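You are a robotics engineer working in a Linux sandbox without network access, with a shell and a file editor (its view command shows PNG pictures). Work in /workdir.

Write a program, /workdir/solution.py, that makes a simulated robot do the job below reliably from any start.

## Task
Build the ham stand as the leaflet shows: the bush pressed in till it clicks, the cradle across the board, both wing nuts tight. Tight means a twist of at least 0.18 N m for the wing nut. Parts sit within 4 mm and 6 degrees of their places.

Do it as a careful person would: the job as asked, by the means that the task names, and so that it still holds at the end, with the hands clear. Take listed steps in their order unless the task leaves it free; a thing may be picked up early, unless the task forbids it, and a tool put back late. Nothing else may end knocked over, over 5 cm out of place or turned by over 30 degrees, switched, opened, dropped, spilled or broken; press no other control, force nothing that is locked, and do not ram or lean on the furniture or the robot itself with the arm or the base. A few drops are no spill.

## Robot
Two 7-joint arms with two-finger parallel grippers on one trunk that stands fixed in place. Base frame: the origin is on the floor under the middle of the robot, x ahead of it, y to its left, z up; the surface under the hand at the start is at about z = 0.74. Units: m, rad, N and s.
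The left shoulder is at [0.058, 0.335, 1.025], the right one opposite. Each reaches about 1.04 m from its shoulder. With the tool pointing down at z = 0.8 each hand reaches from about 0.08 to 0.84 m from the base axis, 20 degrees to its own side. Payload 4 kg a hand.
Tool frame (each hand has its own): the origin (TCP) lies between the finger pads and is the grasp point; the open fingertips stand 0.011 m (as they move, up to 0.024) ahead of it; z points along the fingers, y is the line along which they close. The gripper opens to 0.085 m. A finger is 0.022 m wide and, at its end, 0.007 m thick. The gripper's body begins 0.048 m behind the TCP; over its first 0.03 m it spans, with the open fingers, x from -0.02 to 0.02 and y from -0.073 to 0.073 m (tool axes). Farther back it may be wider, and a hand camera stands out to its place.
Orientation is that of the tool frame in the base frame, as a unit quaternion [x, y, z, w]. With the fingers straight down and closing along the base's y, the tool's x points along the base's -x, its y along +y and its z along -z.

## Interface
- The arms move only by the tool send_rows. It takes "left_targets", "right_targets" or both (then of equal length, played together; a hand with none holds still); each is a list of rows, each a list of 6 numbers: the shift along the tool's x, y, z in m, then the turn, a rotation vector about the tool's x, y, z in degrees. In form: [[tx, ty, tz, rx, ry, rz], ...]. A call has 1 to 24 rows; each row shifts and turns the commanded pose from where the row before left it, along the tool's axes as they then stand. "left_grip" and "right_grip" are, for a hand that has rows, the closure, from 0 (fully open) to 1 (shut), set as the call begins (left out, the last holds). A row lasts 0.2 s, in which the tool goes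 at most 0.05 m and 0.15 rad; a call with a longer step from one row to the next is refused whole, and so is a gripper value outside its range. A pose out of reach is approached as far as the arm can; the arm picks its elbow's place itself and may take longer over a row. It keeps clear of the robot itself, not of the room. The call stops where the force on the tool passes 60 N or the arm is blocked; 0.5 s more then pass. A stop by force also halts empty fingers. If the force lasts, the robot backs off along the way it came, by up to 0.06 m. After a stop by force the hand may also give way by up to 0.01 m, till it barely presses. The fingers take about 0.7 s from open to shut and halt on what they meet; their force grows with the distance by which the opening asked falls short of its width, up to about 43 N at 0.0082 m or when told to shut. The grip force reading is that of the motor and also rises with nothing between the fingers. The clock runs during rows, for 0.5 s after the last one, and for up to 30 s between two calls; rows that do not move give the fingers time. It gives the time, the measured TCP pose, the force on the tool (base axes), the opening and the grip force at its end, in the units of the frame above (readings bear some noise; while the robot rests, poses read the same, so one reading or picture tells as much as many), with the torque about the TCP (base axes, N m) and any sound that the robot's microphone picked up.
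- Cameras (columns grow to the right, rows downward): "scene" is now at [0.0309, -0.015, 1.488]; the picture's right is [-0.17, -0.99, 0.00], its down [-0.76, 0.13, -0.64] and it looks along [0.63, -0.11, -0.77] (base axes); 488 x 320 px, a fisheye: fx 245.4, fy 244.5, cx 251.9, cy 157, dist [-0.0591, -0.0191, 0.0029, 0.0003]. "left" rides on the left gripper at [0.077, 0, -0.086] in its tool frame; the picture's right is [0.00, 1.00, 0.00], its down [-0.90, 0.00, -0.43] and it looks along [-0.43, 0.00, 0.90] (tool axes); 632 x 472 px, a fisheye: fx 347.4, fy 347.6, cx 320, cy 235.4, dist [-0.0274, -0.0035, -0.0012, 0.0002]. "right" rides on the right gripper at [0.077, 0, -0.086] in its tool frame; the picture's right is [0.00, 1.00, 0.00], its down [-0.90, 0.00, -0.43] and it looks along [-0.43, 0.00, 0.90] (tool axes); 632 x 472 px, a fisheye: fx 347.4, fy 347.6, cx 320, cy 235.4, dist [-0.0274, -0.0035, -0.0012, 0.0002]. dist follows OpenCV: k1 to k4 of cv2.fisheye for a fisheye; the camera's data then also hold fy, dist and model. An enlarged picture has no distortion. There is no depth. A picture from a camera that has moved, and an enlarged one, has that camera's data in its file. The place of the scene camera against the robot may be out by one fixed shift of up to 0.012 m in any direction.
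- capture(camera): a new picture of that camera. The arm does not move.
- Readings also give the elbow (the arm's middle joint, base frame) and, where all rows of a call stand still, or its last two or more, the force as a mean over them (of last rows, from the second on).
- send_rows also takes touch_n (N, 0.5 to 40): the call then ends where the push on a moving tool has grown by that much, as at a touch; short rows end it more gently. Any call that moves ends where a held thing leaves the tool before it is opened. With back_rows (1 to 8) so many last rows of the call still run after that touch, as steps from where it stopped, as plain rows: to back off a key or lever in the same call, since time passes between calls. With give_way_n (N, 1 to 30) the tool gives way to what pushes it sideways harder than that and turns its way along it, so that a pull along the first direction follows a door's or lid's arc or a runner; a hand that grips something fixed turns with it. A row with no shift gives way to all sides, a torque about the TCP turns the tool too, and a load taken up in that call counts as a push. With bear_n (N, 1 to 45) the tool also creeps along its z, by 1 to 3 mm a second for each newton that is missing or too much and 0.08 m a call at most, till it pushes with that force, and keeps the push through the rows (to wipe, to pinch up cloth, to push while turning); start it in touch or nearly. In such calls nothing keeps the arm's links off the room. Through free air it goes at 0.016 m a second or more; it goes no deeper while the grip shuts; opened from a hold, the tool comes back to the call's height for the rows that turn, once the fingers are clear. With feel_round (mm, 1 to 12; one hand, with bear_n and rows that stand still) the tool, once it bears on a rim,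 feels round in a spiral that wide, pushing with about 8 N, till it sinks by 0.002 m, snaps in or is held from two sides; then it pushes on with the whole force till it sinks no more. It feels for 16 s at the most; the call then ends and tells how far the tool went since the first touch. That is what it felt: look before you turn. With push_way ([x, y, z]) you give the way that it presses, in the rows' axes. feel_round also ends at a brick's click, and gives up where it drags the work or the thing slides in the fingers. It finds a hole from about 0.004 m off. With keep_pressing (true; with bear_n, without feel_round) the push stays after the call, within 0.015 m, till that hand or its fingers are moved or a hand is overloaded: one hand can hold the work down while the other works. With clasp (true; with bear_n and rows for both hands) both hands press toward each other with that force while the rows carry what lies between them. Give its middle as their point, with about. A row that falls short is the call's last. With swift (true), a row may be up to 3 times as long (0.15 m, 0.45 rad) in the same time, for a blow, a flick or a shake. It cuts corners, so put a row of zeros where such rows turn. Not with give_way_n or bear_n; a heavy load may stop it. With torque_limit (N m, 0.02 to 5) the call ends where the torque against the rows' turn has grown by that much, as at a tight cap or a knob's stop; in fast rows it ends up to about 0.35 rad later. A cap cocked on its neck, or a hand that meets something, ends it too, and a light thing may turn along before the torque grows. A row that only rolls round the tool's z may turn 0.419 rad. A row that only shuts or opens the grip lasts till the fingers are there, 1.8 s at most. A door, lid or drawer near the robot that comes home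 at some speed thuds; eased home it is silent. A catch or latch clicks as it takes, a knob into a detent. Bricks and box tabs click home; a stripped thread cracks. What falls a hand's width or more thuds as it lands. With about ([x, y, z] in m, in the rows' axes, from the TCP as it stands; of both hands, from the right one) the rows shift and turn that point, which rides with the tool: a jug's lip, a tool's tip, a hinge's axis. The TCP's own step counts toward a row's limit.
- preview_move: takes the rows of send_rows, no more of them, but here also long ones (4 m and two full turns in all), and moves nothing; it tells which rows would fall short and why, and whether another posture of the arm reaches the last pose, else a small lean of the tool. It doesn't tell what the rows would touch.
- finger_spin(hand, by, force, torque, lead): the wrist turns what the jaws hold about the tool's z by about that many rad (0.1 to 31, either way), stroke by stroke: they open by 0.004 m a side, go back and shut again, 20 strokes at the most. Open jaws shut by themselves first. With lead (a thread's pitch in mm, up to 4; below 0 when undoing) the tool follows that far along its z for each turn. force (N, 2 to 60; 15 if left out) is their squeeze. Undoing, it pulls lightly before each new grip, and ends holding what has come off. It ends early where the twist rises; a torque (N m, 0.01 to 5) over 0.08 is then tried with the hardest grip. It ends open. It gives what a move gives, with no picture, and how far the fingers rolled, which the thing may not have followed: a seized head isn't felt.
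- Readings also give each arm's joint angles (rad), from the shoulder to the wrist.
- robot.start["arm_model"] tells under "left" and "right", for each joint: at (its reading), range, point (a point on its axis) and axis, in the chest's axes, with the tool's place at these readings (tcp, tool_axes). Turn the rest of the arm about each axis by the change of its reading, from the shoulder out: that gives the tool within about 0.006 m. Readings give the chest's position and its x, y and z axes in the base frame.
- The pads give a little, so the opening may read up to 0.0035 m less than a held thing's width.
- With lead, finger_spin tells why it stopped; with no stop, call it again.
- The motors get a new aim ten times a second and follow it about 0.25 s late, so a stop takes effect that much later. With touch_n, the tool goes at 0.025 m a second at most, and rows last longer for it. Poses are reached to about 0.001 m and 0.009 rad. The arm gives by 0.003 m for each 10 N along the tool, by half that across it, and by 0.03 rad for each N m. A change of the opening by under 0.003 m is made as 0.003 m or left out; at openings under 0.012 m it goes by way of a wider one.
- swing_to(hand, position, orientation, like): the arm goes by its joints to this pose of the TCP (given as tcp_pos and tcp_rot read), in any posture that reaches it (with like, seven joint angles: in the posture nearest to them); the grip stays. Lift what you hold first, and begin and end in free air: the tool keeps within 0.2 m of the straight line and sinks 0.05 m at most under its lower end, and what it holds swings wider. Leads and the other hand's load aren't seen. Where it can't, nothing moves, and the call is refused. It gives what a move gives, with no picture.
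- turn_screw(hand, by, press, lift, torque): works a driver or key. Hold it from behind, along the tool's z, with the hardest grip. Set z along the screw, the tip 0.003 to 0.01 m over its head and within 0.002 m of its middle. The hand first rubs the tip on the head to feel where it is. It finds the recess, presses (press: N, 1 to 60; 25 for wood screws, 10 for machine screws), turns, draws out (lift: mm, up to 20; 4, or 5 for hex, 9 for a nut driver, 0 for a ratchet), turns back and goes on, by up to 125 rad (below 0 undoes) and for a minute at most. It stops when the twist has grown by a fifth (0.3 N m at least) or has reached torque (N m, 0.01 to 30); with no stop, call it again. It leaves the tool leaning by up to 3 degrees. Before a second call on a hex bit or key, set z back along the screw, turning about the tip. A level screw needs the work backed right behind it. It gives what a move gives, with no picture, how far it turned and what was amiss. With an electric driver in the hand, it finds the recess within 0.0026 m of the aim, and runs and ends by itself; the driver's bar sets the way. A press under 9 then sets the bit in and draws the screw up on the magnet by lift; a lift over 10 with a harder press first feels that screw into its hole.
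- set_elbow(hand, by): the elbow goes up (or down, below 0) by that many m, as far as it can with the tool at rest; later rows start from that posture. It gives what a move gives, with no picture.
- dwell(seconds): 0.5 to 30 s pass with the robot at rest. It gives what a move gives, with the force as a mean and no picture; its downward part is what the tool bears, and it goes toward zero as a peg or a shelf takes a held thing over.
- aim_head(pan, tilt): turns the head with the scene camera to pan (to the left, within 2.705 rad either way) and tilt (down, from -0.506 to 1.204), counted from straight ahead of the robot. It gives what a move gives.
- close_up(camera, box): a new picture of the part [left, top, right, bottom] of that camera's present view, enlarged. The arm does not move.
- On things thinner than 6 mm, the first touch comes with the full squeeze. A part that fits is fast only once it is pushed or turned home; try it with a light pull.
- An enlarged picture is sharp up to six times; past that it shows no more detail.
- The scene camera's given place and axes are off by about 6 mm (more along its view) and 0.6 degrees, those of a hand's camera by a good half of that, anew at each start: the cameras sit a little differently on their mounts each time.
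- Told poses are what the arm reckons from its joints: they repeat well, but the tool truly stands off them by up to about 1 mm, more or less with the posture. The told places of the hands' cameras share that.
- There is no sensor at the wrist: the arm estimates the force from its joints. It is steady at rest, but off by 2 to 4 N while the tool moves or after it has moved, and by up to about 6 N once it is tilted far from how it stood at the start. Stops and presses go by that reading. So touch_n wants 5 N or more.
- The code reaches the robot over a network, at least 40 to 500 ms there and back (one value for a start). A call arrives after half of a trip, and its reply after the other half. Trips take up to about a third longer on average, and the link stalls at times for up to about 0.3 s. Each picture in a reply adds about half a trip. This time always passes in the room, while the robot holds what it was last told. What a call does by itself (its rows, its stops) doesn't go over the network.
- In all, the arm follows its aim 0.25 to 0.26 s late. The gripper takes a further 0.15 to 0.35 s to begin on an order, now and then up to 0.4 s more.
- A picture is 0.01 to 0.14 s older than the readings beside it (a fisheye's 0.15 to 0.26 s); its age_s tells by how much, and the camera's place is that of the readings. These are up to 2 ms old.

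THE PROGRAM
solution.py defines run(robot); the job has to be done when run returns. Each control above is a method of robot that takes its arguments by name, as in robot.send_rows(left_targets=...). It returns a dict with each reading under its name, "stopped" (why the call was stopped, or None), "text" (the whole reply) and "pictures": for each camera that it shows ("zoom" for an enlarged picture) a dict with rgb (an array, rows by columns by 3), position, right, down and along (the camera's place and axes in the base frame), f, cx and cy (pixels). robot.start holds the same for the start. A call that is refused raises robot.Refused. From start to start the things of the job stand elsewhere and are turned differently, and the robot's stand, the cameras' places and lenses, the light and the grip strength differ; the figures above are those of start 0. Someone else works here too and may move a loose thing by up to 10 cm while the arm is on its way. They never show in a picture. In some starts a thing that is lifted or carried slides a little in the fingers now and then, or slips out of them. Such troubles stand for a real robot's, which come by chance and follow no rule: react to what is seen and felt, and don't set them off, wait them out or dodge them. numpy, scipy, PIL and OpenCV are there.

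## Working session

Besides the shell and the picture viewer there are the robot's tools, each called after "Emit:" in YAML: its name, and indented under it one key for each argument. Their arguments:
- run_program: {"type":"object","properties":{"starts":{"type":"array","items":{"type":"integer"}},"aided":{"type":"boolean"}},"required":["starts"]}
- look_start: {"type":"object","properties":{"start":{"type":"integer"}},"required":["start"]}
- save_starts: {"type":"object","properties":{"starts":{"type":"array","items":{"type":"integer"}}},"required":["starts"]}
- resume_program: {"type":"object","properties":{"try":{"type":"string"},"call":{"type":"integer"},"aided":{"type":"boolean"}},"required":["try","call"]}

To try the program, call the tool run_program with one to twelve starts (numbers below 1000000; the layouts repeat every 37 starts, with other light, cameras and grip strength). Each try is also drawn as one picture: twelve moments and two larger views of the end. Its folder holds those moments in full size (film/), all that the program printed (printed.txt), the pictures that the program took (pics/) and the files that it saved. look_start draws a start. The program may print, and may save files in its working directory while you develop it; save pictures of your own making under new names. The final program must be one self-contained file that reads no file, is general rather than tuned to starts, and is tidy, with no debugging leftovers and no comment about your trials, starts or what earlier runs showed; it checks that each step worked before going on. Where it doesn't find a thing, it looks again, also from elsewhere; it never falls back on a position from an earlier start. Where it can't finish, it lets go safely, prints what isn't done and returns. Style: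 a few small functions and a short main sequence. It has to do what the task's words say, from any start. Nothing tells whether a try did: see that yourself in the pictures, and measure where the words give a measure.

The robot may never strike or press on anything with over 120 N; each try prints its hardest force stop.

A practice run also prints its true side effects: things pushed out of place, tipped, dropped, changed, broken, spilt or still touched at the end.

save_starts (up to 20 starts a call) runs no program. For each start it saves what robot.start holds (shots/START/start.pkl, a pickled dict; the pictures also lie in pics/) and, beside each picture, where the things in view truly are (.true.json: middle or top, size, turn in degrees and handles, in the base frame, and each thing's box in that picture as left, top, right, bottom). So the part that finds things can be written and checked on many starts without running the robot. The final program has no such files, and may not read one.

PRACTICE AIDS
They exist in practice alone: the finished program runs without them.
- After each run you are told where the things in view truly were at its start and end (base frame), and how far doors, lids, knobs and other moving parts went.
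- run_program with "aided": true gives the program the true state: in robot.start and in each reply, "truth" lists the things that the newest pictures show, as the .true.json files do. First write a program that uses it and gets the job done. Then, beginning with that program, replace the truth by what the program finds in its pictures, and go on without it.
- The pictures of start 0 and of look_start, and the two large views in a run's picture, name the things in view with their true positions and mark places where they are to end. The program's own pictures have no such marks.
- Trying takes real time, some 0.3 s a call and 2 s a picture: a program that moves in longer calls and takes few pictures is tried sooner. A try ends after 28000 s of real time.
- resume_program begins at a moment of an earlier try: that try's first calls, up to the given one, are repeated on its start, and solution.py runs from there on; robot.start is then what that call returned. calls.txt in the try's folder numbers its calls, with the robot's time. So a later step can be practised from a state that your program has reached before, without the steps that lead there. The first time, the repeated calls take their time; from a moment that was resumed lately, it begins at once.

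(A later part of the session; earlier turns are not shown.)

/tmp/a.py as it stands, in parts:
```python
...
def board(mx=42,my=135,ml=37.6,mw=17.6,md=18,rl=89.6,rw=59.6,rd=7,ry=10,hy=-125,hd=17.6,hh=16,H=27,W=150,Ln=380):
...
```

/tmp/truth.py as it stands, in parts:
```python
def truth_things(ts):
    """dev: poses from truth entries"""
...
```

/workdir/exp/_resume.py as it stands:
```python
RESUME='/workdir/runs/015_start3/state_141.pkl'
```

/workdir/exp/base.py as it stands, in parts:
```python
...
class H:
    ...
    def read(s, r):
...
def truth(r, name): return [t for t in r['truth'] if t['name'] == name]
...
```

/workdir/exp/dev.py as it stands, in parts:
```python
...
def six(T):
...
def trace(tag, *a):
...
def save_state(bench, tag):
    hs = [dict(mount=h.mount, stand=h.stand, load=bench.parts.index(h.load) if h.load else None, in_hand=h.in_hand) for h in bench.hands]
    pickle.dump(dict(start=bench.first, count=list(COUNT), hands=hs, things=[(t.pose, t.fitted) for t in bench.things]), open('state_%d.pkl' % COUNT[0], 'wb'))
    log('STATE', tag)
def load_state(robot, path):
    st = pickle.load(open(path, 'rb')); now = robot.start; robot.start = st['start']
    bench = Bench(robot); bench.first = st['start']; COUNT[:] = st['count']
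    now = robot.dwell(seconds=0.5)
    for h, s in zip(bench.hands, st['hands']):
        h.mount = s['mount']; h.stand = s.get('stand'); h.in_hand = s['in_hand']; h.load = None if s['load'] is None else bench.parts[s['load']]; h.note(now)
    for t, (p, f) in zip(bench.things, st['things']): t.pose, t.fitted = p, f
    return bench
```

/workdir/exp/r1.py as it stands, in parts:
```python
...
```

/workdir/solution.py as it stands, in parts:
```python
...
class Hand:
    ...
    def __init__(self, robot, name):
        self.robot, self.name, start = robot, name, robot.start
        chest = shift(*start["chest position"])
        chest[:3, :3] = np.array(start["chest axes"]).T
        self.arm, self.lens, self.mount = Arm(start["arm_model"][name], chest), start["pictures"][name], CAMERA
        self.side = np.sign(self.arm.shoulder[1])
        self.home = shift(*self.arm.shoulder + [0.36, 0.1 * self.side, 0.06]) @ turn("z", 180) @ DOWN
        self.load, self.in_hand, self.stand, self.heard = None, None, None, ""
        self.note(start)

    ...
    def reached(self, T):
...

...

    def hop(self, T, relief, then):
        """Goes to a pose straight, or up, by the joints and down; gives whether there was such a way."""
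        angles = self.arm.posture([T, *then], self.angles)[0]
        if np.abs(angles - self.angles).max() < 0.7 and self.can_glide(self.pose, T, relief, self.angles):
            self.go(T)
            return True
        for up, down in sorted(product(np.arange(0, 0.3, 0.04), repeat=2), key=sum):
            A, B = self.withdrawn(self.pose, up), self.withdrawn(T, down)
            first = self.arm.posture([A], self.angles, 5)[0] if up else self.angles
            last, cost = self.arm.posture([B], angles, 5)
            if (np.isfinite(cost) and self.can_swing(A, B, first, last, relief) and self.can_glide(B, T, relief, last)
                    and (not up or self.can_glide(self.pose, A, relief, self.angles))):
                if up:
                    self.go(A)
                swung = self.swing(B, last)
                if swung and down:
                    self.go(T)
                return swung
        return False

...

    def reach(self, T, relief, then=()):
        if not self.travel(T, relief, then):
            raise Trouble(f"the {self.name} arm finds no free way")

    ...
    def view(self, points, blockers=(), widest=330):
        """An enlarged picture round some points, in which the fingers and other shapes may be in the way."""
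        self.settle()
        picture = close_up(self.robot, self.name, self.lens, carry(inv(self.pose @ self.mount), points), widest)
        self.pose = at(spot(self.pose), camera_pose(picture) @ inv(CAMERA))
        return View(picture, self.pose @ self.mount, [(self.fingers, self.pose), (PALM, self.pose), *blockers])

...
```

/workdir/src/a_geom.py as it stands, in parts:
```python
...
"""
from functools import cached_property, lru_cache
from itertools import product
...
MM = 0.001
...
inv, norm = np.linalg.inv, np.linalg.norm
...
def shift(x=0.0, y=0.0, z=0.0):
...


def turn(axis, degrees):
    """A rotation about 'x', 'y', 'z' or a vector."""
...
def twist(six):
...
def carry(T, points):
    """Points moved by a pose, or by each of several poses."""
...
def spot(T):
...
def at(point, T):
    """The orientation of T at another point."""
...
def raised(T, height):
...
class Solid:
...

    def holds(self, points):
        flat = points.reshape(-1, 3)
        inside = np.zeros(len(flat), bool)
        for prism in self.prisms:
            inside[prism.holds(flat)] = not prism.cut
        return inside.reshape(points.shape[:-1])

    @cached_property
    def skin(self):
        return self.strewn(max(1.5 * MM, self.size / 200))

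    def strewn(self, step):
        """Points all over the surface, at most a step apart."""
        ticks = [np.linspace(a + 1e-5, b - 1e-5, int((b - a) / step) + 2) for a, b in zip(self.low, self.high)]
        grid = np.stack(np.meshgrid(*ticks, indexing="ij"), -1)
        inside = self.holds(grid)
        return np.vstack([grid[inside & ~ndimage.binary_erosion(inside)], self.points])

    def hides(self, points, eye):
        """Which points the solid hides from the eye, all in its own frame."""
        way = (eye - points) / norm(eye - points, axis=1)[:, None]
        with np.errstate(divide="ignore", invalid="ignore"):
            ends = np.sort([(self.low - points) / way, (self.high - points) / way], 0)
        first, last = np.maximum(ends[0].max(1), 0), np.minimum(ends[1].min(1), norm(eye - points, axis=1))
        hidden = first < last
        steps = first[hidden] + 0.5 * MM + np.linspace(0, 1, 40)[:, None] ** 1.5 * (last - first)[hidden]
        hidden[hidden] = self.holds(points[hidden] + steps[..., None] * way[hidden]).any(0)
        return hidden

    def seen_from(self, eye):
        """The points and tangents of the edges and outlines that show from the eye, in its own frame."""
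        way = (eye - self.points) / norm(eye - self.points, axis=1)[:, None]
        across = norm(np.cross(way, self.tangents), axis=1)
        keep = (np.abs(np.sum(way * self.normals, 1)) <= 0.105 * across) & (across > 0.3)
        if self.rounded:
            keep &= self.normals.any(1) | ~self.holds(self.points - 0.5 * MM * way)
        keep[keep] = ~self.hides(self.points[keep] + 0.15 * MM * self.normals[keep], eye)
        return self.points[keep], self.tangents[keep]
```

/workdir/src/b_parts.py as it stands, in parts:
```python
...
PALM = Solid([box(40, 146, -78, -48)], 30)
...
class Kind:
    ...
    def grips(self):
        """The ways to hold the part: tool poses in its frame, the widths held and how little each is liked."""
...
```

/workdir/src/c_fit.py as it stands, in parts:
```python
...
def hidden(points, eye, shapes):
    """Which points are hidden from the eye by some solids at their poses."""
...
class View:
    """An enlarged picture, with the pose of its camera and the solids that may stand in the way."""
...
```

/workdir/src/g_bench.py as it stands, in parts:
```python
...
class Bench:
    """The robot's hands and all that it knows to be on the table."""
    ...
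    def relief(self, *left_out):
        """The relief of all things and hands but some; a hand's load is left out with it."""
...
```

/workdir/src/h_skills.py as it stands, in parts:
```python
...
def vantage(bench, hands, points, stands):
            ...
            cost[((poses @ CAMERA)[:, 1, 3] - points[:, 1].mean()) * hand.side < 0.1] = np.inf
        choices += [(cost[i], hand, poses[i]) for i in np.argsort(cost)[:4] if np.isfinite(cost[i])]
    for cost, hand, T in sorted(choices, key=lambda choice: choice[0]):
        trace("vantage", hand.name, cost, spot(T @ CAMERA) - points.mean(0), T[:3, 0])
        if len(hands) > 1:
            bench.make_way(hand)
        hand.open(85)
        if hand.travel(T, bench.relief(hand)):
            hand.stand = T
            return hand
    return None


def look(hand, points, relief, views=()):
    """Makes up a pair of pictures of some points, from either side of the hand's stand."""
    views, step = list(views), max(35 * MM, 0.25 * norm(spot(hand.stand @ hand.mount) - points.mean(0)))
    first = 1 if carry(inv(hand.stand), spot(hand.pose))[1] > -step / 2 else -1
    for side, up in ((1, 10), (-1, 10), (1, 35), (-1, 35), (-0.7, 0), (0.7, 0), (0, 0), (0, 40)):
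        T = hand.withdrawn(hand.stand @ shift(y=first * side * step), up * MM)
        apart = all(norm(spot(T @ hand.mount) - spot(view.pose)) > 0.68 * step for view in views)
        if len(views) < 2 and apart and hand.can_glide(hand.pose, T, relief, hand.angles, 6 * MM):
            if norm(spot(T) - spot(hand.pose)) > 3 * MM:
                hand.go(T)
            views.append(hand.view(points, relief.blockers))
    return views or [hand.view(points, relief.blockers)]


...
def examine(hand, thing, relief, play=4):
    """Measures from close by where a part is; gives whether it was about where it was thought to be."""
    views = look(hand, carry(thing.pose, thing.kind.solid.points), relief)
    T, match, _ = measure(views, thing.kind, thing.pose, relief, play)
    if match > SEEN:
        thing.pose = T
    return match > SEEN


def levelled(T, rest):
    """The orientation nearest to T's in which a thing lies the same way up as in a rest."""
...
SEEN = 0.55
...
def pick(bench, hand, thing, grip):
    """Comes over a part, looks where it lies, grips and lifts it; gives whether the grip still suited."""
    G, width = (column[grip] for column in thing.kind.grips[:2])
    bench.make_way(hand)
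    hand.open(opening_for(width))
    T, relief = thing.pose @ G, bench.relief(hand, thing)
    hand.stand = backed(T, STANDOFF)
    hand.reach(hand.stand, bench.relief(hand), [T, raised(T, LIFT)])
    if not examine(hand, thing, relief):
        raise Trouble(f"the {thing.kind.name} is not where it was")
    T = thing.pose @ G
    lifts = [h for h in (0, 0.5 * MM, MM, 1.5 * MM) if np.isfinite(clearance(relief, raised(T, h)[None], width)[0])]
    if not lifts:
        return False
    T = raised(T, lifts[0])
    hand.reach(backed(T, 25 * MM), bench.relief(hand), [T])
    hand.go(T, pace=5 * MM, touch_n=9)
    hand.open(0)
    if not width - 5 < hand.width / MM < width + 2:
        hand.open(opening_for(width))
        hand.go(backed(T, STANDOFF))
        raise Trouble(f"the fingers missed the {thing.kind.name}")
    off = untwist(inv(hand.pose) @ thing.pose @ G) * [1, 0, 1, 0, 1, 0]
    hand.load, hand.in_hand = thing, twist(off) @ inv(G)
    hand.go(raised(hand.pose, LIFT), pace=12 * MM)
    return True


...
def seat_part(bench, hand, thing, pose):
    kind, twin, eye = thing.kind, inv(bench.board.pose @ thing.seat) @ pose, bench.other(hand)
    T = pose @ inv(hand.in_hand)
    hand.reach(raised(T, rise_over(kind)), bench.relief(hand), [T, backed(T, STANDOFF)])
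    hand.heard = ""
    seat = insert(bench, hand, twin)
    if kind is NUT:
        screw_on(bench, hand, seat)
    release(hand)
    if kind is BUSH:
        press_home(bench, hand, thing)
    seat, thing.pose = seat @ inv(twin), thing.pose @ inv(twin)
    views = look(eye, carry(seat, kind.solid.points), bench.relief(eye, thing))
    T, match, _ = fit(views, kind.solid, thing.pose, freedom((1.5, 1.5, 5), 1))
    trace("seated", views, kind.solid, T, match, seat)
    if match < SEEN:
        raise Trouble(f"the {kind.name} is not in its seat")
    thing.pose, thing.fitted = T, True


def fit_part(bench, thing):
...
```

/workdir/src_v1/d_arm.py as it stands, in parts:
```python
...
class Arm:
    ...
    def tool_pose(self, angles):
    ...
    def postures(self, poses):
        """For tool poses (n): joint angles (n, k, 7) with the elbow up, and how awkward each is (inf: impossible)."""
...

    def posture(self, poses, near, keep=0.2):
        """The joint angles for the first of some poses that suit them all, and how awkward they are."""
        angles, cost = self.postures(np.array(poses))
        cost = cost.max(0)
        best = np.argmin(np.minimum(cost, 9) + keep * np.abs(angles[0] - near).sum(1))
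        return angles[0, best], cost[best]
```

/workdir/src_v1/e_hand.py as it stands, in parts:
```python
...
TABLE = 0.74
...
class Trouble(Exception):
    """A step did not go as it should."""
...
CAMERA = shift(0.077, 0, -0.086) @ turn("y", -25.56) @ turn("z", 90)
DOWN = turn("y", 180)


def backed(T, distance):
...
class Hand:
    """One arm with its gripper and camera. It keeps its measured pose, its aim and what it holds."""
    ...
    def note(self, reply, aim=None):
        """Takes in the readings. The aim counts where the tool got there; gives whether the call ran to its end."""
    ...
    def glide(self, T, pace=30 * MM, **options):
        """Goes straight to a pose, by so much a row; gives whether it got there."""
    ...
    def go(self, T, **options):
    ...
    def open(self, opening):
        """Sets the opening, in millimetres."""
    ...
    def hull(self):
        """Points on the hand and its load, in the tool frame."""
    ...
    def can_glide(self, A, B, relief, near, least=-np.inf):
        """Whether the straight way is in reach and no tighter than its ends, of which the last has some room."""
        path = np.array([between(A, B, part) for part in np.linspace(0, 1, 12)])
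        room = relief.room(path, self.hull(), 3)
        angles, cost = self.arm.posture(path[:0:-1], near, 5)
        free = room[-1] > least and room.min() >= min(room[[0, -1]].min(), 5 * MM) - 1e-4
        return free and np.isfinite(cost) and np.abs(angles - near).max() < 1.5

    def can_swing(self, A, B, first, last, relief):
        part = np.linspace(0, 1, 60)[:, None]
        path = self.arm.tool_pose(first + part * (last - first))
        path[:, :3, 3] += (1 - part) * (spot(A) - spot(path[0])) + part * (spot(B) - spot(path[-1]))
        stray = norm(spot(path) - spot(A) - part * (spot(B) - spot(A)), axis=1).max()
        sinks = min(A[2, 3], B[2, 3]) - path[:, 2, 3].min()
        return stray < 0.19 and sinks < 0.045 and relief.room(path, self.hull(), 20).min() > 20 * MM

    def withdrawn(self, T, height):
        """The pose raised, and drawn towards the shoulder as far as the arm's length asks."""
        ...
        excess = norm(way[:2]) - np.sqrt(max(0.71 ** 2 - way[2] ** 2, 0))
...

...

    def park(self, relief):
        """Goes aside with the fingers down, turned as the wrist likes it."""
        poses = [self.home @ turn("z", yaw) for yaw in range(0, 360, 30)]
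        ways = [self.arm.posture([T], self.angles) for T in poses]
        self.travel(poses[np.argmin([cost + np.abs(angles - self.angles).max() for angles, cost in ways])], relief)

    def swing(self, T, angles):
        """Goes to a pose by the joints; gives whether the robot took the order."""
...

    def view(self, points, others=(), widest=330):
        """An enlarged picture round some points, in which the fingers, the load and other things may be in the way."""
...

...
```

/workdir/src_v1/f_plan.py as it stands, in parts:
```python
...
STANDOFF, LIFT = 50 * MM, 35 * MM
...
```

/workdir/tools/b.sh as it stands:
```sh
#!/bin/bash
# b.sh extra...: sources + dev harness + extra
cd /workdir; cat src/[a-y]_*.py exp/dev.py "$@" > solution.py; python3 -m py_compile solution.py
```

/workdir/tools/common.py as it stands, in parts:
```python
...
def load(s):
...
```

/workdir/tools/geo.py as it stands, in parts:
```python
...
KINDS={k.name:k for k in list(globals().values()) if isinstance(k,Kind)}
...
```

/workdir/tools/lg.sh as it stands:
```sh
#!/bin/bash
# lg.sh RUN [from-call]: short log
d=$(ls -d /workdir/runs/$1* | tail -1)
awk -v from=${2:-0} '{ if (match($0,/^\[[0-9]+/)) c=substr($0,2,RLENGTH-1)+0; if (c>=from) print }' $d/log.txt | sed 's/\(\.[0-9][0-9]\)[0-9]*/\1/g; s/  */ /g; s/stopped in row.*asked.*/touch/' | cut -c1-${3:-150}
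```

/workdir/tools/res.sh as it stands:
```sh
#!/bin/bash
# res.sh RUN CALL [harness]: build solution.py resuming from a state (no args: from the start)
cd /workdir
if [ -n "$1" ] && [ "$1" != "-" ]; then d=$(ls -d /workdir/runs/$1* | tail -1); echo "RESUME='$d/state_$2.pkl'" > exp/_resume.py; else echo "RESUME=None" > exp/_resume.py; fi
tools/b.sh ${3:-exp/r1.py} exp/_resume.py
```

```bash
cd /workdir && python3 - <<'EOF'
s = open('src/e_hand.py').read()
a, b = s.index('    def can_swing('), s.index('    def withdrawn(')
s = s[:a] + '''    def can_swing(self, first, last, relief):
        part = np.linspace(0, 1, 40)[:, None]
        path, a, b = self.arm.tool_pose(first.angles + part * (last.angles - first.angles)), spot(first.pose), spot(last.pose)
        path[:, :3, 3] += (1 - part) * (a - spot(path[0])) + part * (b - spot(path[-1]))
        stray, sinks = norm(spot(path) - a - part * (b - a), axis=1).max(), min(a[2], b[2]) - path[:, 2, 3].min()
        return stray < 0.19 and sinks < 0.045 and relief.room(path, self.hull(), 20).min() > 20 * MM

''' + s[b:]
a, b = s.index('    def hop('), s.index('    def reach(')
s = s[:a] + '''    @cached_property
    def stations(self):
        """Easy postures high over the table, to swing by."""
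        places = self.arm.shoulder + np.array([[0.36, 0.1, 0.06], [0.48, 0, 0.08], [0.42, -0.17, 0.08]]) * [1, self.side, 1]
        poses = np.array([shift(*place) @ turn("y", -tilt) @ turn("z", roll) @ DOWN
                          for place, tilt, roll in product(places, (0, 30, 55), range(0, 360, 45))])
        angles, cost = self.arm.postures(poses)
        return [Station(poses[i], angles[i, k], 0) for i, k in product(range(len(poses)), (2, 7)) if cost[i, k] < 2]

    def exits(self, T, angles, relief):
        """Stations a straight way off a pose, with room to swing."""
        poses = [self.withdrawn(backed(T, back), up) for back, up in product((0, 0.05), (0, 0.03, 0.07, 0.12, 0.18, 0.25))]
        return [Station(P, self.arm.posture([P], angles, 5)[0], 0.8 + 7 * norm(spot(P) - spot(T))) if i else Station(T, angles, 0)
                for i, (P, room) in enumerate(zip(poses, relief.room(np.array(poses), self.hull(), 20)))
                if room > 21 * MM and (not i or self.can_glide(T, P, relief, angles))]

    def route(self, starts, goals, relief):
        """The quickest chain of swings from a start to a goal, as its stations; empty where there is none."""
        def time(a, b):
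            return 2 + 3 * np.abs(a.angles - b.angles).max() + b.toll

        stations = goals + self.stations + starts
        ahead = [0] * len(goals) + [min(time(a, goal) for goal in goals) for a in stations[len(goals):]]
        heap, done = [(a.toll, a.toll, [i]) for i, a in enumerate(starts, len(stations) - len(starts))], set()
        for _ in range(1500):
            if not heap:
                break
            _, spent, way = heapq.heappop(heap)
            leg = [stations[i] for i in way[-2:]]
            if way[-1] in done or len(leg) > 1 and (self.refused(*leg) or not self.can_swing(*leg, relief)):
                continue
            if way[-1] < len(goals):
                return [stations[i] for i in way]
            done.add(way[-1])
            for i, b in enumerate(goals + self.stations):
                heapq.heappush(heap, (spent + time(leg[-1], b) + ahead[i], spent + time(leg[-1], b), way + [i]))
        return []

    def refused(self, a, b):
        return any(np.abs(np.r_[a.angles, b.angles] - swing).max() < 0.3 for swing in self.refusals)

    def travel(self, T, relief, then=()):
        """Goes through free air to a pose, in a posture that also suits those that follow; gives whether it could."""
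        for _ in range(5):
            angles, cost = self.arm.posture([T, *then], self.angles)
            if np.abs(angles - self.angles).max() < 0.7 and self.can_glide(self.pose, T, relief, self.angles):
                self.go(T)
                return True
            starts, goals = self.exits(self.pose, self.angles, relief), self.exits(T, angles, relief)
            way = self.route(starts, goals, relief) if goals and np.isfinite(self.arm.posture([T], angles)[1]) else []
            if not way:
                trace("noway", len(starts), len(goals), cost)
                return False
            if way[0].toll:
                self.go(way[0].pose)
            if all(self.swing(station) for station in way[1:]):
                if way[-1].toll:
                    self.go(T)
                return True
        return False

''' + s[b:]
a, b = s.index('    def swing(self'), s.index('    def view(')
s = s[:a] + '''    def swing(self, station):
        """Goes to a station by the joints; gives whether the robot took the order."""
        try:
            self.note(self.robot.swing_to(hand=self.name, position=spot(station.pose).tolist(), like=station.angles.tolist(),
                                          orientation=Rotation.from_matrix(station.pose[:3, :3]).as_quat().tolist()))
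        except self.robot.Refused:
            self.refusals.append(np.r_[self.angles, station.angles])
            return False
        if not self.reached(station.pose):
            raise Trouble(f"the {self.name} arm was held up")
        return True

''' + s[b:]
s = s.replace('''DOWN = turn("y", 180)
''', '''DOWN = turn("y", 180)
Station = namedtuple("Station", "pose angles toll")
''')
s = s.replace('''self.load, self.in_hand, self.stand, self.heard = None, None, None, ""''', '''self.load, self.in_hand, self.heard, self.refusals = None, None, "", []
        self.stand, self.drift = self.home, np.eye(4)''')
s = s.replace("return View(picture, self.pose @ self.mount, [", "return View(picture, self.drift @ self.pose @ self.mount, [")
s = s.replace('''        for _ in range(5):
            angles, cost''', '''        self.stand, self.drift = T, np.eye(4)
        for _ in range(5):
            angles, cost''')
open('src/e_hand.py', 'w').write(s)
s = open('src/a_geom.py').read()
s = s.replace("from functools import", "import heapq\nfrom collections import namedtuple\nfrom functools import")
open('src/a_geom.py', 'w').write(s)
s = open('src/h_skills.py').read()
s = s.replace("            hand.stand = T\n", "")
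s = s.replace('''    hand.stand = backed(T, STANDOFF)
    hand.reach(hand.stand,''', '''    hand.reach(backed(T, STANDOFF),''')
s = s.replace('''    if match > SEEN:
        hand.in_hand, thing.pose = inv(hand.pose) @ T, T
''', '''    if match > SEEN:
        eye.drift, thing.pose = shift(*spot(thing.pose) - spot(T)), at(spot(thing.pose), T)
        hand.in_hand = inv(hand.pose) @ thing.pose
        for view in views:
            view.pose = eye.drift @ view.pose
''')
open('src/h_skills.py', 'w').write(s)
s = open('exp/dev.py').read()
s = s.replace("dict(mount=h.mount, stand=h.stand,", "dict(mount=h.mount, stand=h.stand, drift=h.drift, pose=h.pose, angles=h.angles, width=h.width,")
s = s.replace("h.stand = s.get('stand');", "h.stand = s.get('stand'); h.drift = s.get('drift', np.eye(4));")
open('exp/dev.py', 'w').write(s)
EOF
tools/res.sh 019 269; cat tools/plan_test.py tools/truth.py
```

```text
exec(open('/workdir/tools/geo.py').read()); exec(open('/workdir/tools/truth.py').read())
class R: pass
SEATS=[(DISH,shift(0,.01,-.0065)),(BUSH,shift(0,-.125,-.014)),(CRADLE,shift(0,-.125,-.008)),(UPRIGHT,shift(.042,.135,-.016)@turn('z',180)),(UPRIGHT,shift(-.042,.135,-.016)),
(BRACE,shift(0,.135,.08)),(SADDLE,shift(0,.135,.14)),(SLEEVE,shift(.045,.135,.166)),(SLEEVE,shift(-.045,.135,.166)),(BAR,shift(0,.135,.196)),(NUT,shift(.045,.135,.204)),(NUT,shift(-.045,.135,.204))]
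for s in map(int,sys.argv[1:]):
    st,ts=load(s); r=R(); r.start=st; hands=[Hand(r,'left'),Hand(r,'right')]
    things=[Thing(k,pose=p) for k,p in truth_things(ts)]; board=[t for t in things if t.kind is BOARD][0]
    print('start',s,spot(board.pose))
    for kind,seat in SEATS:
        c=[t for t in things if t.kind is kind and not t.fitted]
        if not c: print(' no',kind.name); continue
        t=c[0]; t0=time.time(); txt=''
        for n in range(4):
            rel=Relief([o for o in things if o is not t])
            try: h,g,src,dst,last=plan(hands,t,board.pose@seat,stops_for(kind,board,rel),rel,[])
            except Trouble as e: txt+=' FAIL'; break
            G=kind.grips[0][g]; a,b=src@G,dst@G
            txt+=' | %s w%d tilt %.0f>%.0f c%.1f/%.1f'%(h.name[0],kind.grips[1][g],angle(a[:3,2],-UP),angle(b[:3,2],-UP),grip_costs(h,kind,t.pose,rel,.035)[0][g],grip_costs(h,kind,dst,rel,rise_over(kind) if last else .035)[0][g])
            t.pose=dst
            if last: break
        t.pose=board.pose@seat; t.fitted=True
        print('  %-9s %.1fs'%(kind.name,time.time()-t0),txt)
def truth_things(ts):
    """dev: poses from truth entries"""
    out=[]
    for t in ts:
        n=t['name']; c=np.array(t['centre']); R=turn('z',t['yaw']); lo,hi=t['foot_top_z']; tilt=t['tilt']
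        def mid(kind,R): return shift(*c)@R@shift(*-kind.solid.middle)
        if n=='ham stand board': out.append((BOARD,shift(c[0],c[1],0.767)@turn('z',t['yaw']+90)))
        elif 'tray' in n: out.append((TRAY,shift(c[0],c[1],0.74)@turn('z',t['yaw']+90)))
        elif n=='upright': out.append((UPRIGHT,mid(UPRIGHT,turn('z',t['yaw']-90)@ON_BACK)))
        elif n=='spacer sleeve': out.append((SLEEVE,mid(SLEEVE,R)))
        elif n=='brace panel': out.append((BRACE,mid(BRACE,turn('z',90)@ON_SIDE)))
        elif n=='hoof saddle': out.append((SADDLE,mid(SADDLE,turn('z',t['yaw']+90))))
        elif n=='clamp bar': out.append((BAR,mid(BAR,turn('z',t['yaw']+90))))
        elif n=='hip cradle': out.append((CRADLE,mid(CRADLE,turn('z',t['yaw']+90)@(ON_SIDE if tilt>45 else STANDING))))
        elif n=='drip dish': out.append((DISH,mid(DISH,turn('z',t['yaw']+90))))
        elif n=='swivel bush': out.append((BUSH,mid(BUSH,R)))
        elif n=='wing nut': out.append((NUT,mid(NUT,R@(ON_SIDE if tilt>45 else STANDING))))
    return out
```

Emit:
resume_program:
  try: "019_start3"
  call: 269
  aided: true

```text
start 3: the program ran to its end; ended at 461 s after 32 calls; force stops 0; side effects: ham cheek1 is still touched; picture: runs/020_start3/film.png
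truly, at the start (base frame, m): ham stand board middle [0.675, 0.02, 0.753], turned -90.0 degrees; upright middle [0.626, 0.418, 0.752], turned -93.0 degrees; spacer sleeve middle [0.554, 0.273, 0.759], turned -93.0 degrees; upright middle [0.622, 0.332, 0.752], turned -93.0 degrees; spacer sleeve middle [0.684, 0.267, 0.759], turned -93.0 degrees; brace panel middle [0.603, -0.275, 0.758], turned 116.0 degrees; hoof saddle middle [0.723, -0.259, 0.757], turned -90.0 degrees; clamp bar middle [0.723, -0.327, 0.756], turned -90.0 degrees; hip cradle middle [0.723, -0.393, 0.783], turned -90.0 degrees; drip dish middle [0.603, -0.383, 0.754], turned 0.0 degrees; wing nut middle [0.52, -0.256, 0.754], turned -90.0 degrees; wing nut middle [0.522, -0.309, 0.751], turned 12.0 degrees; swivel bush middle [0.497, -0.363, 0.755], turned 63.0 degrees; green spares tray middle [0.638, -0.325, 0.751], turned -90.0 degrees; green parts tray middle [0.628, 0.354, 0.746], turned -93.0 degrees; ham stand leaflet middle [0.96, 0.025, 0.873], turned -96.0 degrees
truly, at the end (base frame, m): ham stand board middle [0.675, 0.02, 0.753], turned -90.0 degrees; upright middle [0.717, 0.154, 0.867], turned -90.0 degrees; spacer sleeve middle [0.554, 0.273, 0.759], turned -93.0 degrees; upright middle [0.621, 0.414, 0.788], turned -94.0 degrees; spacer sleeve middle [0.684, 0.267, 0.759], turned -93.0 degrees; brace panel middle [0.603, -0.275, 0.758], turned -121.0 degrees; hoof saddle middle [0.723, -0.259, 0.757], turned -90.0 degrees; clamp bar middle [0.723, -0.327, 0.756], turned -90.0 degrees; hip cradle middle [0.675, -0.106, 0.797], turned -90.0 degrees; drip dish middle [0.676, 0.031, 0.771], turned -90.0 degrees; wing nut middle [0.52, -0.256, 0.754], turned -90.0 degrees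; wing nut middle [0.524, -0.308, 0.751], turned 12.0 degrees; swivel bush middle [0.675, -0.105, 0.765], turned -151.0 degrees; green parts tray middle [0.628, 0.354, 0.746], turned -93.0 degrees; green spares tray middle [0.638, -0.325, 0.751], turned -90.0 degrees
```

```bash
cd /workdir && tools/lg.sh 020 0 200 | grep -v poise | cut -c1-150
```

```text
[270 406s] STATE upright
[270 406s] plan upright left 56 207 False 75.00
[280 430s] v001 measure upright match 0.11 moved [ 0.79 10.12 10.07] [ 0.01 -0.01 -1.79] at [505.9 351.9 761.7]
[280 430s] TROUBLE the upright is not where it was
[280 430s] vantage left 0.24 [0. 0. 0.3] [ 0.84 -0.49 0.22]
[284 436s] v002 flat tray match 0.69 moved [-0.47 -0.55 -0. ] [-0. 0. -0.01] at [626.5 354.6 740. ]
[284 436s] worth 0.89
[286 441s] v003 measure upright match 0.77 moved [ 0.23 -1.45 2.39] [-0.02 -0.02 -0.08] at [504.1 423.5 751.8]
[286 441s] v004 measure upright match 0.35 moved [-0.99 -1. 2.05] [-0.02 -0.02 0.46] at [734.2 405.5 751.5]
[286 441s] v005 measure upright match 0.39 moved [-3.45 -0.86 2.05] [-0.02 -0.02 0.53] at [731.7 405.8 751.5]
[286 441s] v006 measure upright match 0.89 moved [ 0.15 -1.06 2.05] [-0.02 -0.01 0.3 ] at [504. 423.1 751.5]
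[286 441s] cand upright 0.89 0.91 [619.61 414.12 751.47]
[289 444s] v007 measure upright match 0.86 moved [ 0.23 -0.01 0.08] [ 0. 0.01 -0.15] at [504.2 423.4 751.6]
[289 444s] v008 measure upright match 0.41 moved [-2.91 0.29 0.09] [ 0. -0. 0.01] at [732.4 405.4 751.5]
[289 444s] v009 measure upright match 0.36 moved [-0.96 0.17 0.09] [ 0. -0. 0.14] at [734.3 405.6 751.6]
[289 444s] v010 measure upright match 0.78 moved [0.22 0.13 0.07] [ 0. 0.01 -0.01] at [504.2 423.3 751.6]
[289 444s] ground 0.86 0.10
[289 444s] plan upright left 56 207 False 75.00
[297 455s] v011 measure upright match 0.83 moved [ 0.3 -0.9 0.69] [-0.01 0.01 0.19] at [504.5 422.2 752.3]
[301 461s] noway 9 12 0.01
[301 461s] Traceback (most recent call last):
 File "solution.py", line 1553, in run
 fit_part(bench, thing)
 ~~~~~~~~^^^^^^^^^^^^^^
 File "solution.py", line 1381, in fit_part
 set_down(bench, hand, goal)
 ~~~~~~~~^^^^^^^^^^^^^^^^^^^
 File "solution.py", line 1221, in set_down
 hand.reach(raised(T, LIFT), bench.relief(hand), [T, backed(T, STANDOFF)])
 ~~~~~~~~~~^^^^^^^^^^^^^^^^^^^^^^^^^^^^^^^^^^^^^^^^^^^^^^^^^^^^^^^^^^^^^^^
 File "solution.py", line 879, in reach
 raise Trouble(f"the {self.name} arm finds no free way")
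<run_path>.Trouble: the left arm finds no free way
```

```bash
cd /workdir && cat > tools/mock.py <<'EOF'
"""dev: runs the planning side on a perfect kinematic robot. mock.py [-v] starts..."""
exec(open('/workdir/tools/geo.py').read()); exec(open('/workdir/tools/truth.py').read())
import traceback
VERB = '-v' in sys.argv; CLOCK = [0.0]; NOTES = []
def trace(tag, *a):
    if tag in ('plan', 'noway', 'TROUBLE', 'SHORT', 'WEAK') or VERB and tag in ('vantage', 'route'):
        NOTES.append(tag + ' ' + ' '.join(('%.1f' % x if isinstance(x, float) else str(x)) for x in a))
class R: Refused = KeyError
def _place(self, pose, angles=None):
    if angles is None:
        q, c = self.arm.postures(pose[None]); d = np.abs(q[0] - self.angles).sum(1); angles = q[0, d.argmin()]
        if norm(spot(self.arm.tool_pose(angles[None])[0]) - spot(pose)) > 0.008 or np.any(angles < self.arm.limits[:, 0]) or np.any(angles > self.arm.limits[:, 1]):
            trace('SHORT', self.name, np.round(angles, 2))
    self.pose, self.angles, self.reply = pose, angles, dict(stopped=None, text='')
    if self.load: self.load.pose = self.pose @ self.in_hand
def _send(self, rows, **o):
    for r in rows: _place(self, self.pose @ twist(r))
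    CLOCK[0] += 0.8 + 0.2 * len(rows)
    if 'bear_n' in o: self.heard += 'snap'
def _swing(self, st):
    CLOCK[0] += 1.6 + 3 * np.abs(st.angles - self.angles).max(); _place(self, st.pose, st.angles); return True
WIDTH = [0]
def _open(self, opening):
    self.width = (opening or WIDTH[0]) * MM; WIDTH[0] = 0 if not opening else WIDTH[0]; CLOCK[0] += 1
class V:
    def __init__(s, pose, blockers): s.pose, s.blockers = pose, list(blockers)
def _view(self, points, blockers=(), widest=330):
    CLOCK[0] += 1.2; return V(self.pose @ self.mount, [(self.fingers, self.pose), (PALM, self.pose), *blockers])
Hand.send, Hand.swing, Hand.open, Hand.view, Hand.settle = _send, _swing, _open, _view, lambda self: None
def fit(views, solid, guess, tie):
    n = []
    for v in views:
        p, _ = solid.seen_from(carry(inv(guess), spot(v.pose))); p = carry(guess, p)
        others = [(s, T) for s, T in v.blockers if s is not solid or norm(spot(T) - spot(guess)) > solid.size / 4]
        n.append((~hidden(p, spot(v.pose), others)).sum() / len(p))
    name = [k for k in KINDS if KINDS[k].solid is solid][0]
    if min(n) < 0.2: trace('WEAK', name, np.round(n, 2))
    return guess, 0.9, 50
def measure(views, kind, guess, relief, play):
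    if len(views) < 2: trace('WEAK', kind.name, 'one view')
    return fit(views, kind.solid, guess, None)
_pick = pick
def pick(bench, hand, thing, grip):
    WIDTH[0] = thing.kind.grips[1][grip]; return _pick(bench, hand, thing, grip)
FLOOR = [0]
_peck, _set_down = peck, set_down
def peck(hand, seat, tries): FLOOR[0] = seat[2, 3]; return _peck(hand, seat, tries)
def set_down(bench, hand, pose): FLOOR[0] = pose[2, 3]; return _set_down(bench, hand, pose)
def lower(hand, level, force, pace=0):
    hand.glide(raised(hand.pose, max(level, FLOOR[0]) - hand.load.pose[2, 3])); return hand.load.pose[2, 3] - level
def find_parts(*a): raise RuntimeError('lost')
if 'screw_on' not in globals():
    def screw_on(*a): pass
def setup(s):
    st, ts = load(s); r = R(); r.start = st; bench = Bench(r)
    for k, p in truth_things(ts):
        [t for t in bench.things if t.kind is k and t.pose is None][0].pose = p
    x, y = spot(bench.board.pose)[:2]
    bench.leaflet.pose = shift(x + 0.28, y, TABLE)
    return bench
def play(s, change=None):
    bench = setup(s); CLOCK[0] = 0; t0 = time.time(); print('start', s, spot(bench.board.pose), flush=True)
    if change: change(bench)
    for hand in bench.hands: hand.park(bench.relief(hand))
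    for thing in bench.parts:
        NOTES.clear(); t1, c1 = time.time(), CLOCK[0]
        try:
            if thing.pose is None: raise RuntimeError('not in truth')
            fit_part(bench, thing); bad = not thing.fitted
        except Exception as e:
            NOTES.append('FAIL %r' % e); bad = True
            if VERB: traceback.print_exc(limit=-3)
        if bad:
            for h in bench.hands: h.load = None; _place(h, h.home, h.arm.posture([h.home], h.angles)[0])
            thing.pose, thing.fitted = bench.board.pose @ thing.seat, True
        if VERB or bad or any(not n.startswith('plan') for n in NOTES) or len(NOTES) > 2:
            print('  %-8s %3.0fs cpu %.0f |' % (thing.kind.name, CLOCK[0] - c1, time.time() - t1), ' | '.join(NOTES).replace('plan ' + thing.kind.name, ''), flush=True)
    print('  total %.0f s, cpu %.0f' % (CLOCK[0], time.time() - t0))
if __name__ == '__main__':
    for s in [int(a) for a in sys.argv[1:] if a != '-v']: play(s)
EOF
python3 tools/mock.py -v 3 2>&1 | cut -c1-260
```

```text
start 3 [0.675 0.02  0.767]
  dish      55s cpu 2 |  right 56 185 True 15.0 | vantage left 6.6 [-0.067  0.185  0.138] [ 0.128 -0.352  0.927] | SHORT left [-0.77  1.29 -0.9   1.79 -0.86  0.44  2.44] | SHORT left [-0.78  1.28 -0.91  1.86 -0.96  0.41  2.55] | SHORT left [-0.79  1.26 -0.91  
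  bush      68s cpu 2 |  right 30 292 True 0.0 | vantage left 5.9 [0.    0.197 0.138] [ 0.    -0.375  0.927]
  cradle    58s cpu 3 |  right 22 183 True 0.0 | vantage left 6.7 [-0.142  0.169  0.094] [-0.378  0.45  -0.809]
  upright   63s cpu 3 |  left 56 211 True 90.0 | SHORT left [ 1.    0.67  0.73  2.08 -0.44 -0.92 -0.17] | SHORT left [ 0.96  0.73  0.68  2.09 -0.45 -0.99 -0.21] | vantage right 6.1 [ 0.    -0.221  0.094] [ 0.    -0.588 -0.809]
Traceback (most recent call last):
  File "/workdir/tools/mock.py", line 48, in set_down
    def set_down(bench, hand, pose): FLOOR[0] = pose[2, 3]; return _set_down(bench, hand, pose)
                                                                   ~~~~~~~~~^^^^^^^^^^^^^^^^^^^
  File "/workdir/src/h_skills.py", line 159, in set_down
    hand.reach(raised(T, LIFT), bench.relief(hand), [T, backed(T, STANDOFF)])
    ~~~~~~~~~~^^^^^^^^^^^^^^^^^^^^^^^^^^^^^^^^^^^^^^^^^^^^^^^^^^^^^^^^^^^^^^^
  File "/workdir/src/e_hand.py", line 220, in reach
    raise Trouble(f"the {self.name} arm finds no free way")
Trouble: the left arm finds no free way
  upright   31s cpu 1 |  left 56 207 False 75.0 | noway 9 12 0.0 | FAIL Trouble('the left arm finds no free way')
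  brace     89s cpu 4 |  left 79 699 False 45.0 |  left 12 294 True 0.0 | vantage right 5.8 [ 0.    -0.197  0.138] [-0.     0.375  0.927]
  saddle    62s cpu 2 |  right 50 186 True 30.0 | SHORT right [-0.32  0.55 -0.77  1.43  0.7   0.87  2.52] | SHORT right [-0.31  0.58 -0.76  1.48  0.75  0.8   2.46] | SHORT right [-0.3   0.61 -0.74  1.53  0.81  0.74  2.4 ] | SHORT right [-0.29  0.64 -0.72  1.58
  sleeve    68s cpu 3 |  left 15 319 True 15.0 | vantage right 6.9 [ 0.    -0.197  0.138] [-0.     0.375  0.927] | WEAK sleeve [0.2  0.17]
  sleeve    58s cpu 2 |  left 15 295 True 0.0 | vantage right 6.1 [ 0.    -0.197  0.138] [-0.     0.375  0.927]
  bar       57s cpu 2 |  right 22 309 True 30.0 | SHORT right [-0.4   0.75 -0.65  1.72  1.14  0.46  2.18] | vantage left 5.5 [-0.087  0.239  0.159] [-0.242  0.664 -0.707]
  wing nut  58s cpu 2 |  left 15 316 True 15.0 | vantage right 6.6 [-0.067 -0.185  0.138] [0.128 0.352 0.927]
  wing nut  61s cpu 2 |  right 37 824 True 30.0 | vantage left 4.5 [0.    0.197 0.138] [ 0.    -0.375  0.927]
  total 736 s, cpu 27
```

```bash
cd /workdir && sed -i 's/spot(pose)) > 0.008/spot(pose)) > 0.02/' tools/mock.py && cat > /tmp/m.py <<'EOF'
__name__='x'; exec(open('/workdir/tools/mock.py').read())
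_route=Hand.route
def route(self,starts,goals,relief):
    w=_route(self,starts,goals,relief)
    if not w:
        print('stations',len(self.stations),'in_hand',six(self.in_hand))
        print('start',[(s.angles.round(2),s.toll) for s in starts[:1]],'goal',[(s.angles.round(2),six(s.pose)) for s in goals[:1]])
        print('station room',np.round(relief.room(np.array([s.pose for s in self.stations]),self.hull(),20)*1000))
        print('from',[sum(self.can_swing(a,s,relief) for s in self.stations) for a in starts]); print('to',[sum(self.can_swing(s,a,relief) for s in self.stations) for a in goals])
        print(np.array([s.angles for s in self.stations])[:40:3].round(1)); sys.exit()
    return w
Hand.route=route
play(3)
EOF
python3 /tmp/m.py
```

```text
start 3 [0.675 0.02  0.767]
stations 36 in_hand [-95.56   0.    41.33   0.   105.     0.  ]
start [(array([ 0.07,  1.07,  0.5 ,  1.02, -0.36,  1.39,  0.41]), 0)] goal [(array([ 1.17,  1.03,  0.  ,  1.67, -1.8 , -1.39,  0.45]), array([ 511.85,   22.41,  878.  , -125.61,  -33.66,  -96.39]))]
station room [284. 296. 296. 296. 296. 288. 284. 311. 312. 304. 304. 295. 286. 286. 314. 309. 280. 264. 274. 279. 303. 316. 304. 304. 310. 316. 316. 316. 316. 311. 328.
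 301. 280. 276. 284. 313.]
from [np.int64(36), np.int64(36), np.int64(36), np.int64(36), np.int64(36), np.int64(36), np.int64(36), np.int64(36), np.int64(36)]
to [np.int64(0), np.int64(0), np.int64(0), np.int64(0), np.int64(0), np.int64(0), np.int64(0), np.int64(0), np.int64(0), np.int64(0), np.int64(0), np.int64(0)]
[[-0.3  0.1  0.   1.6  0.   1.4  2.6]
 [-0.3  0.1  0.   1.6  0.   1.4  0.3]
 [-0.3  0.1  0.   1.6  0.   1.4 -2.1]
 [-0.   0.4  0.   1.2  0.   1.6  0.8]
 [-0.   0.4  0.   1.2  0.   1.6 -1.6]
 [-0.   0.   0.   1.8  0.   0.8  1.6]
 [-0.   0.   0.   1.8  0.   0.8 -0.8]
 [ 0.4  0.3  0.   1.3  0.   1.5  2.8]
 [ 0.4  0.3  0.   1.3  0.   1.5  0.4]
 [ 0.4  0.3  0.   1.3  0.   1.5 -2. ]
 [ 0.6  0.   0.   1.8  0.3  0.9  1.6]
 [ 0.6  0.   0.   1.8  0.3  0.9 -0.7]]
```

```bash
cd /workdir && python3 - <<'EOF'
s = open('src/e_hand.py').read()
a, b = s.index('        poses = np.array([shift(*place) @ turn("y", -tilt)'), s.index('    def exits(')
s = s[:a] + '''        trunks = self.arm.postures(np.array([at(place, DOWN) for place in places]))[0][:, 2, :4]
        wrists = [(0, 1.3), (0, 0.6), *product((-1.5, 1.5), (-1, -0.45, 0.45, 1))]
        angles = np.array([np.r_[trunk, wrist, roll] for trunk, wrist, roll in product(trunks, wrists, (-2, 0, 2))])
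        return [Station(T, q, 0) for T, q in zip(self.arm.tool_pose(angles), angles)]

''' + s[b:]
s = s.replace("[[0.36, 0.1, 0.06], [0.48, 0, 0.08], [0.42, -0.17, 0.08]]", "[[0.3, 0.08, -0.05], [0.32, -0.1, -0.05]]")
s = s.replace("    def exits(self, T, angles, relief):", "    def exits(self, T, angles, relief, toll=0):")
s = s.replace('''        return [Station(P, self.arm.posture([P], angles, 5)[0], 0.8 + 7 * norm(spot(P) - spot(T))) if i else Station(T, angles, 0)
''', '''        return [Station(P, self.arm.posture([P], angles, 5)[0] if i else angles, toll + 0.8 * bool(i) + 7 * norm(spot(P) - spot(T)))
''')
a, b = s.index('        for _ in range(5):\n            angles, cost'), s.index('    def reach(')
s = s[:a] + '''        for _ in range(5):
            postures = self.arm.choices([T, *then], self.angles)
            if postures and np.abs(postures[0][0] - self.angles).max() < 0.7 and self.can_glide(self.pose, T, relief, self.angles):
                self.go(T)
                return True
            goals = [goal for angles, cost in postures for goal in self.exits(T, angles, relief, 3 * cost)]
            way = self.route(self.exits(self.pose, self.angles, relief), goals, relief) if goals else []
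            trace("route", len(way), len(goals))
            if not way:
                trace("noway", len(goals), len(postures))
                return False
            self.approach(way[0].pose)
            if all(self.swing(station) for station in way[1:]):
                self.approach(T)
                return True
        return False

    def approach(self, T):
        if norm(spot(T) - spot(self.pose)) > 3 * MM:
            self.go(T)

''' + s[b:]
open('src/e_hand.py', 'w').write(s)
s = open('src/d_arm.py').read()
s = s.replace('''    def posture(self, poses, near, keep=0.2):
        """The joint angles for the first of some poses that suit them all, and how awkward they are."""
        angles, cost = self.postures(np.array(poses))
        cost = cost.max(0)
        best = np.argmin(np.minimum(cost, 9) + keep * np.abs(angles[0] - near).sum(1))
        return angles[0, best], cost[best]
''', '''    def posture(self, poses, near):
        """The joint angles for the first of some poses that are most like given ones, and how awkward they get."""
        angles, cost = self.postures(np.array(poses))
        cost = cost.max(0)
        best = np.argmin(np.minimum(cost, 9) + 5 * np.abs(angles[0] - near).sum(1))
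        return angles[0, best], cost[best]

    def choices(self, poses, near):
        """For each way round of the wrist that suits all of some poses: angles for the first and their awkwardness."""
        angles, cost = self.postures(np.array(poses))
        cost = cost.max(0)
        order = cost + 0.2 * np.abs(angles[0] - near).sum(1)
        bests = [half[order[half].argmin()] for half in np.arange(len(cost)).reshape(2, -1)]
        return [(angles[0, k], cost[k]) for k in sorted(bests, key=order.__getitem__) if np.isfinite(cost[k])]
''')
open('src/d_arm.py', 'w').write(s)
s = open('src/e_hand.py').read()
s = s.replace("posture(path[:0:-1], near, 5)", "posture(path[:0:-1], near)").replace("posture([P], angles, 5)", "posture([P], angles)")
a, b = s.index('    def park('), s.index('    def swing(')
s = s[:a] + '''    def park(self, relief):
        """Goes aside with the fingers down, turned as the wrist likes it."""
        poses = np.array([self.home @ turn("z", yaw) for yaw in range(0, 360, 30)])
        angles, cost = self.arm.postures(poses)
        self.reach(poses[(cost + np.abs(angles - self.angles).max(2)).min(1).argmin()], relief)

''' + s[b:]
open('src/e_hand.py', 'w').write(s)
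s = open('src/h_skills.py').read()
s = s.replace('''            if norm(spot(T) - spot(hand.pose)) > 3 * MM:
                hand.go(T)
''', '''            hand.approach(T)
''')
open('src/h_skills.py', 'w').write(s)
EOF
python3 tools/mock.py -v 3 2>&1 | cut -c1-330 | sed 's/| vantage[^|]*//g; s/route/r/g'
```

```text
start 3 [0.675 0.02  0.767]
  dish      55s cpu 2 |  right 56 185 True 15.0 | r 2 16 | r 2 22 | r 2 24
  bush      68s cpu 2 |  right 30 292 True 0.0 | r 2 12 | r 2 24 | r 2 21 | r 2 24
  cradle    57s cpu 3 |  right 22 183 True 0.0 | r 2 12 | r 2 21 | r 2 19 | r 2 20
  upright   62s cpu 3 |  left 56 211 True 90.0 | r 2 12 | r 2 24 | r 2 13 | r 2 22
  upright  118s cpu 2 |  left 56 207 False 75.0 | r 2 12 | r 3 16 | r 2 24 |  right 16 481 True 30.0 | r 2 12 | r 2 12 | r 2 9 | r 2 22 | r 2 24
  brace     99s cpu 4 |  left 79 699 False 45.0 | r 2 12 | r 3 24 | r 2 24 |  left 12 294 True 0.0 | r 2 23 | r 2 4 | r 2 24
  saddle    62s cpu 2 |  right 50 186 True 30.0 | r 2 12 | r 2 24 | r 2 22 | r 2 24
  sleeve    65s cpu 3 |  left 15 319 True 15.0 | r 2 12 | r 3 24 | r 2 18 | r 2 24 | WEAK sleeve [0.2  0.17]
  sleeve    57s cpu 2 |  left 15 295 True 0.0 | r 2 12 | r 2 15 | r 2 8 | r 2 24
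  bar       67s cpu 2 |  right 22 309 True 30.0 | r 2 12 | r 2 24 | r 2 22 | r 3 24
  wing nut  57s cpu 2 |  left 15 316 True 15.0 | r 2 12 | r 2 24 | r 2 18 | r 2 24
  wing nut  61s cpu 2 |  right 37 824 True 30.0 | r 2 12 | r 2 21 | r 2 21 | r 2 22
  total 835 s, cpu 29
```

```bash
cd /workdir && tools/res.sh 020 270
```

```text
(no output)
```

Emit:
resume_program:
  try: "020_start3"
  call: 270
  aided: true

```text
start 3: the program ran to its end; ended at 722 s after 173 calls; force stops 0; side effects: ham panel is still touched; picture: runs/021_start3/film.png
truly, at the start (base frame, m): ham stand board middle [0.675, 0.02, 0.753], turned -90.0 degrees; upright middle [0.626, 0.418, 0.752], turned -93.0 degrees; spacer sleeve middle [0.554, 0.273, 0.759], turned -93.0 degrees; upright middle [0.622, 0.332, 0.752], turned -93.0 degrees; spacer sleeve middle [0.684, 0.267, 0.759], turned -93.0 degrees; brace panel middle [0.603, -0.275, 0.758], turned 116.0 degrees; hoof saddle middle [0.723, -0.259, 0.757], turned -90.0 degrees; clamp bar middle [0.723, -0.327, 0.756], turned -90.0 degrees; hip cradle middle [0.723, -0.393, 0.783], turned -90.0 degrees; drip dish middle [0.603, -0.383, 0.754], turned 0.0 degrees; wing nut middle [0.52, -0.256, 0.754], turned -90.0 degrees; wing nut middle [0.522, -0.309, 0.751], turned 12.0 degrees; swivel bush middle [0.497, -0.363, 0.755], turned 63.0 degrees; green spares tray middle [0.638, -0.325, 0.751], turned -90.0 degrees; green parts tray middle [0.628, 0.354, 0.746], turned -93.0 degrees; ham stand leaflet middle [0.96, 0.025, 0.873], turned -96.0 degrees
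truly, at the end (base frame, m): ham stand board middle [0.675, 0.02, 0.753], turned -90.0 degrees; upright middle [0.717, 0.155, 0.867], turned -90.0 degrees; spacer sleeve middle [0.55, 0.275, 0.759], turned -95.0 degrees; upright middle [0.633, 0.154, 0.867], turned 90.0 degrees; brace panel middle [0.568, -0.274, 0.828], turned 177.0 degrees; hoof saddle middle [0.723, -0.259, 0.757], turned -90.0 degrees; clamp bar middle [0.723, -0.327, 0.756], turned -90.0 degrees; hip cradle middle [0.675, -0.106, 0.797], turned -90.0 degrees; drip dish middle [0.676, 0.031, 0.771], turned -90.0 degrees; swivel bush middle [0.675, -0.105, 0.765], turned -151.0 degrees; green spares tray middle [0.638, -0.325, 0.751], turned -90.0 degrees
```

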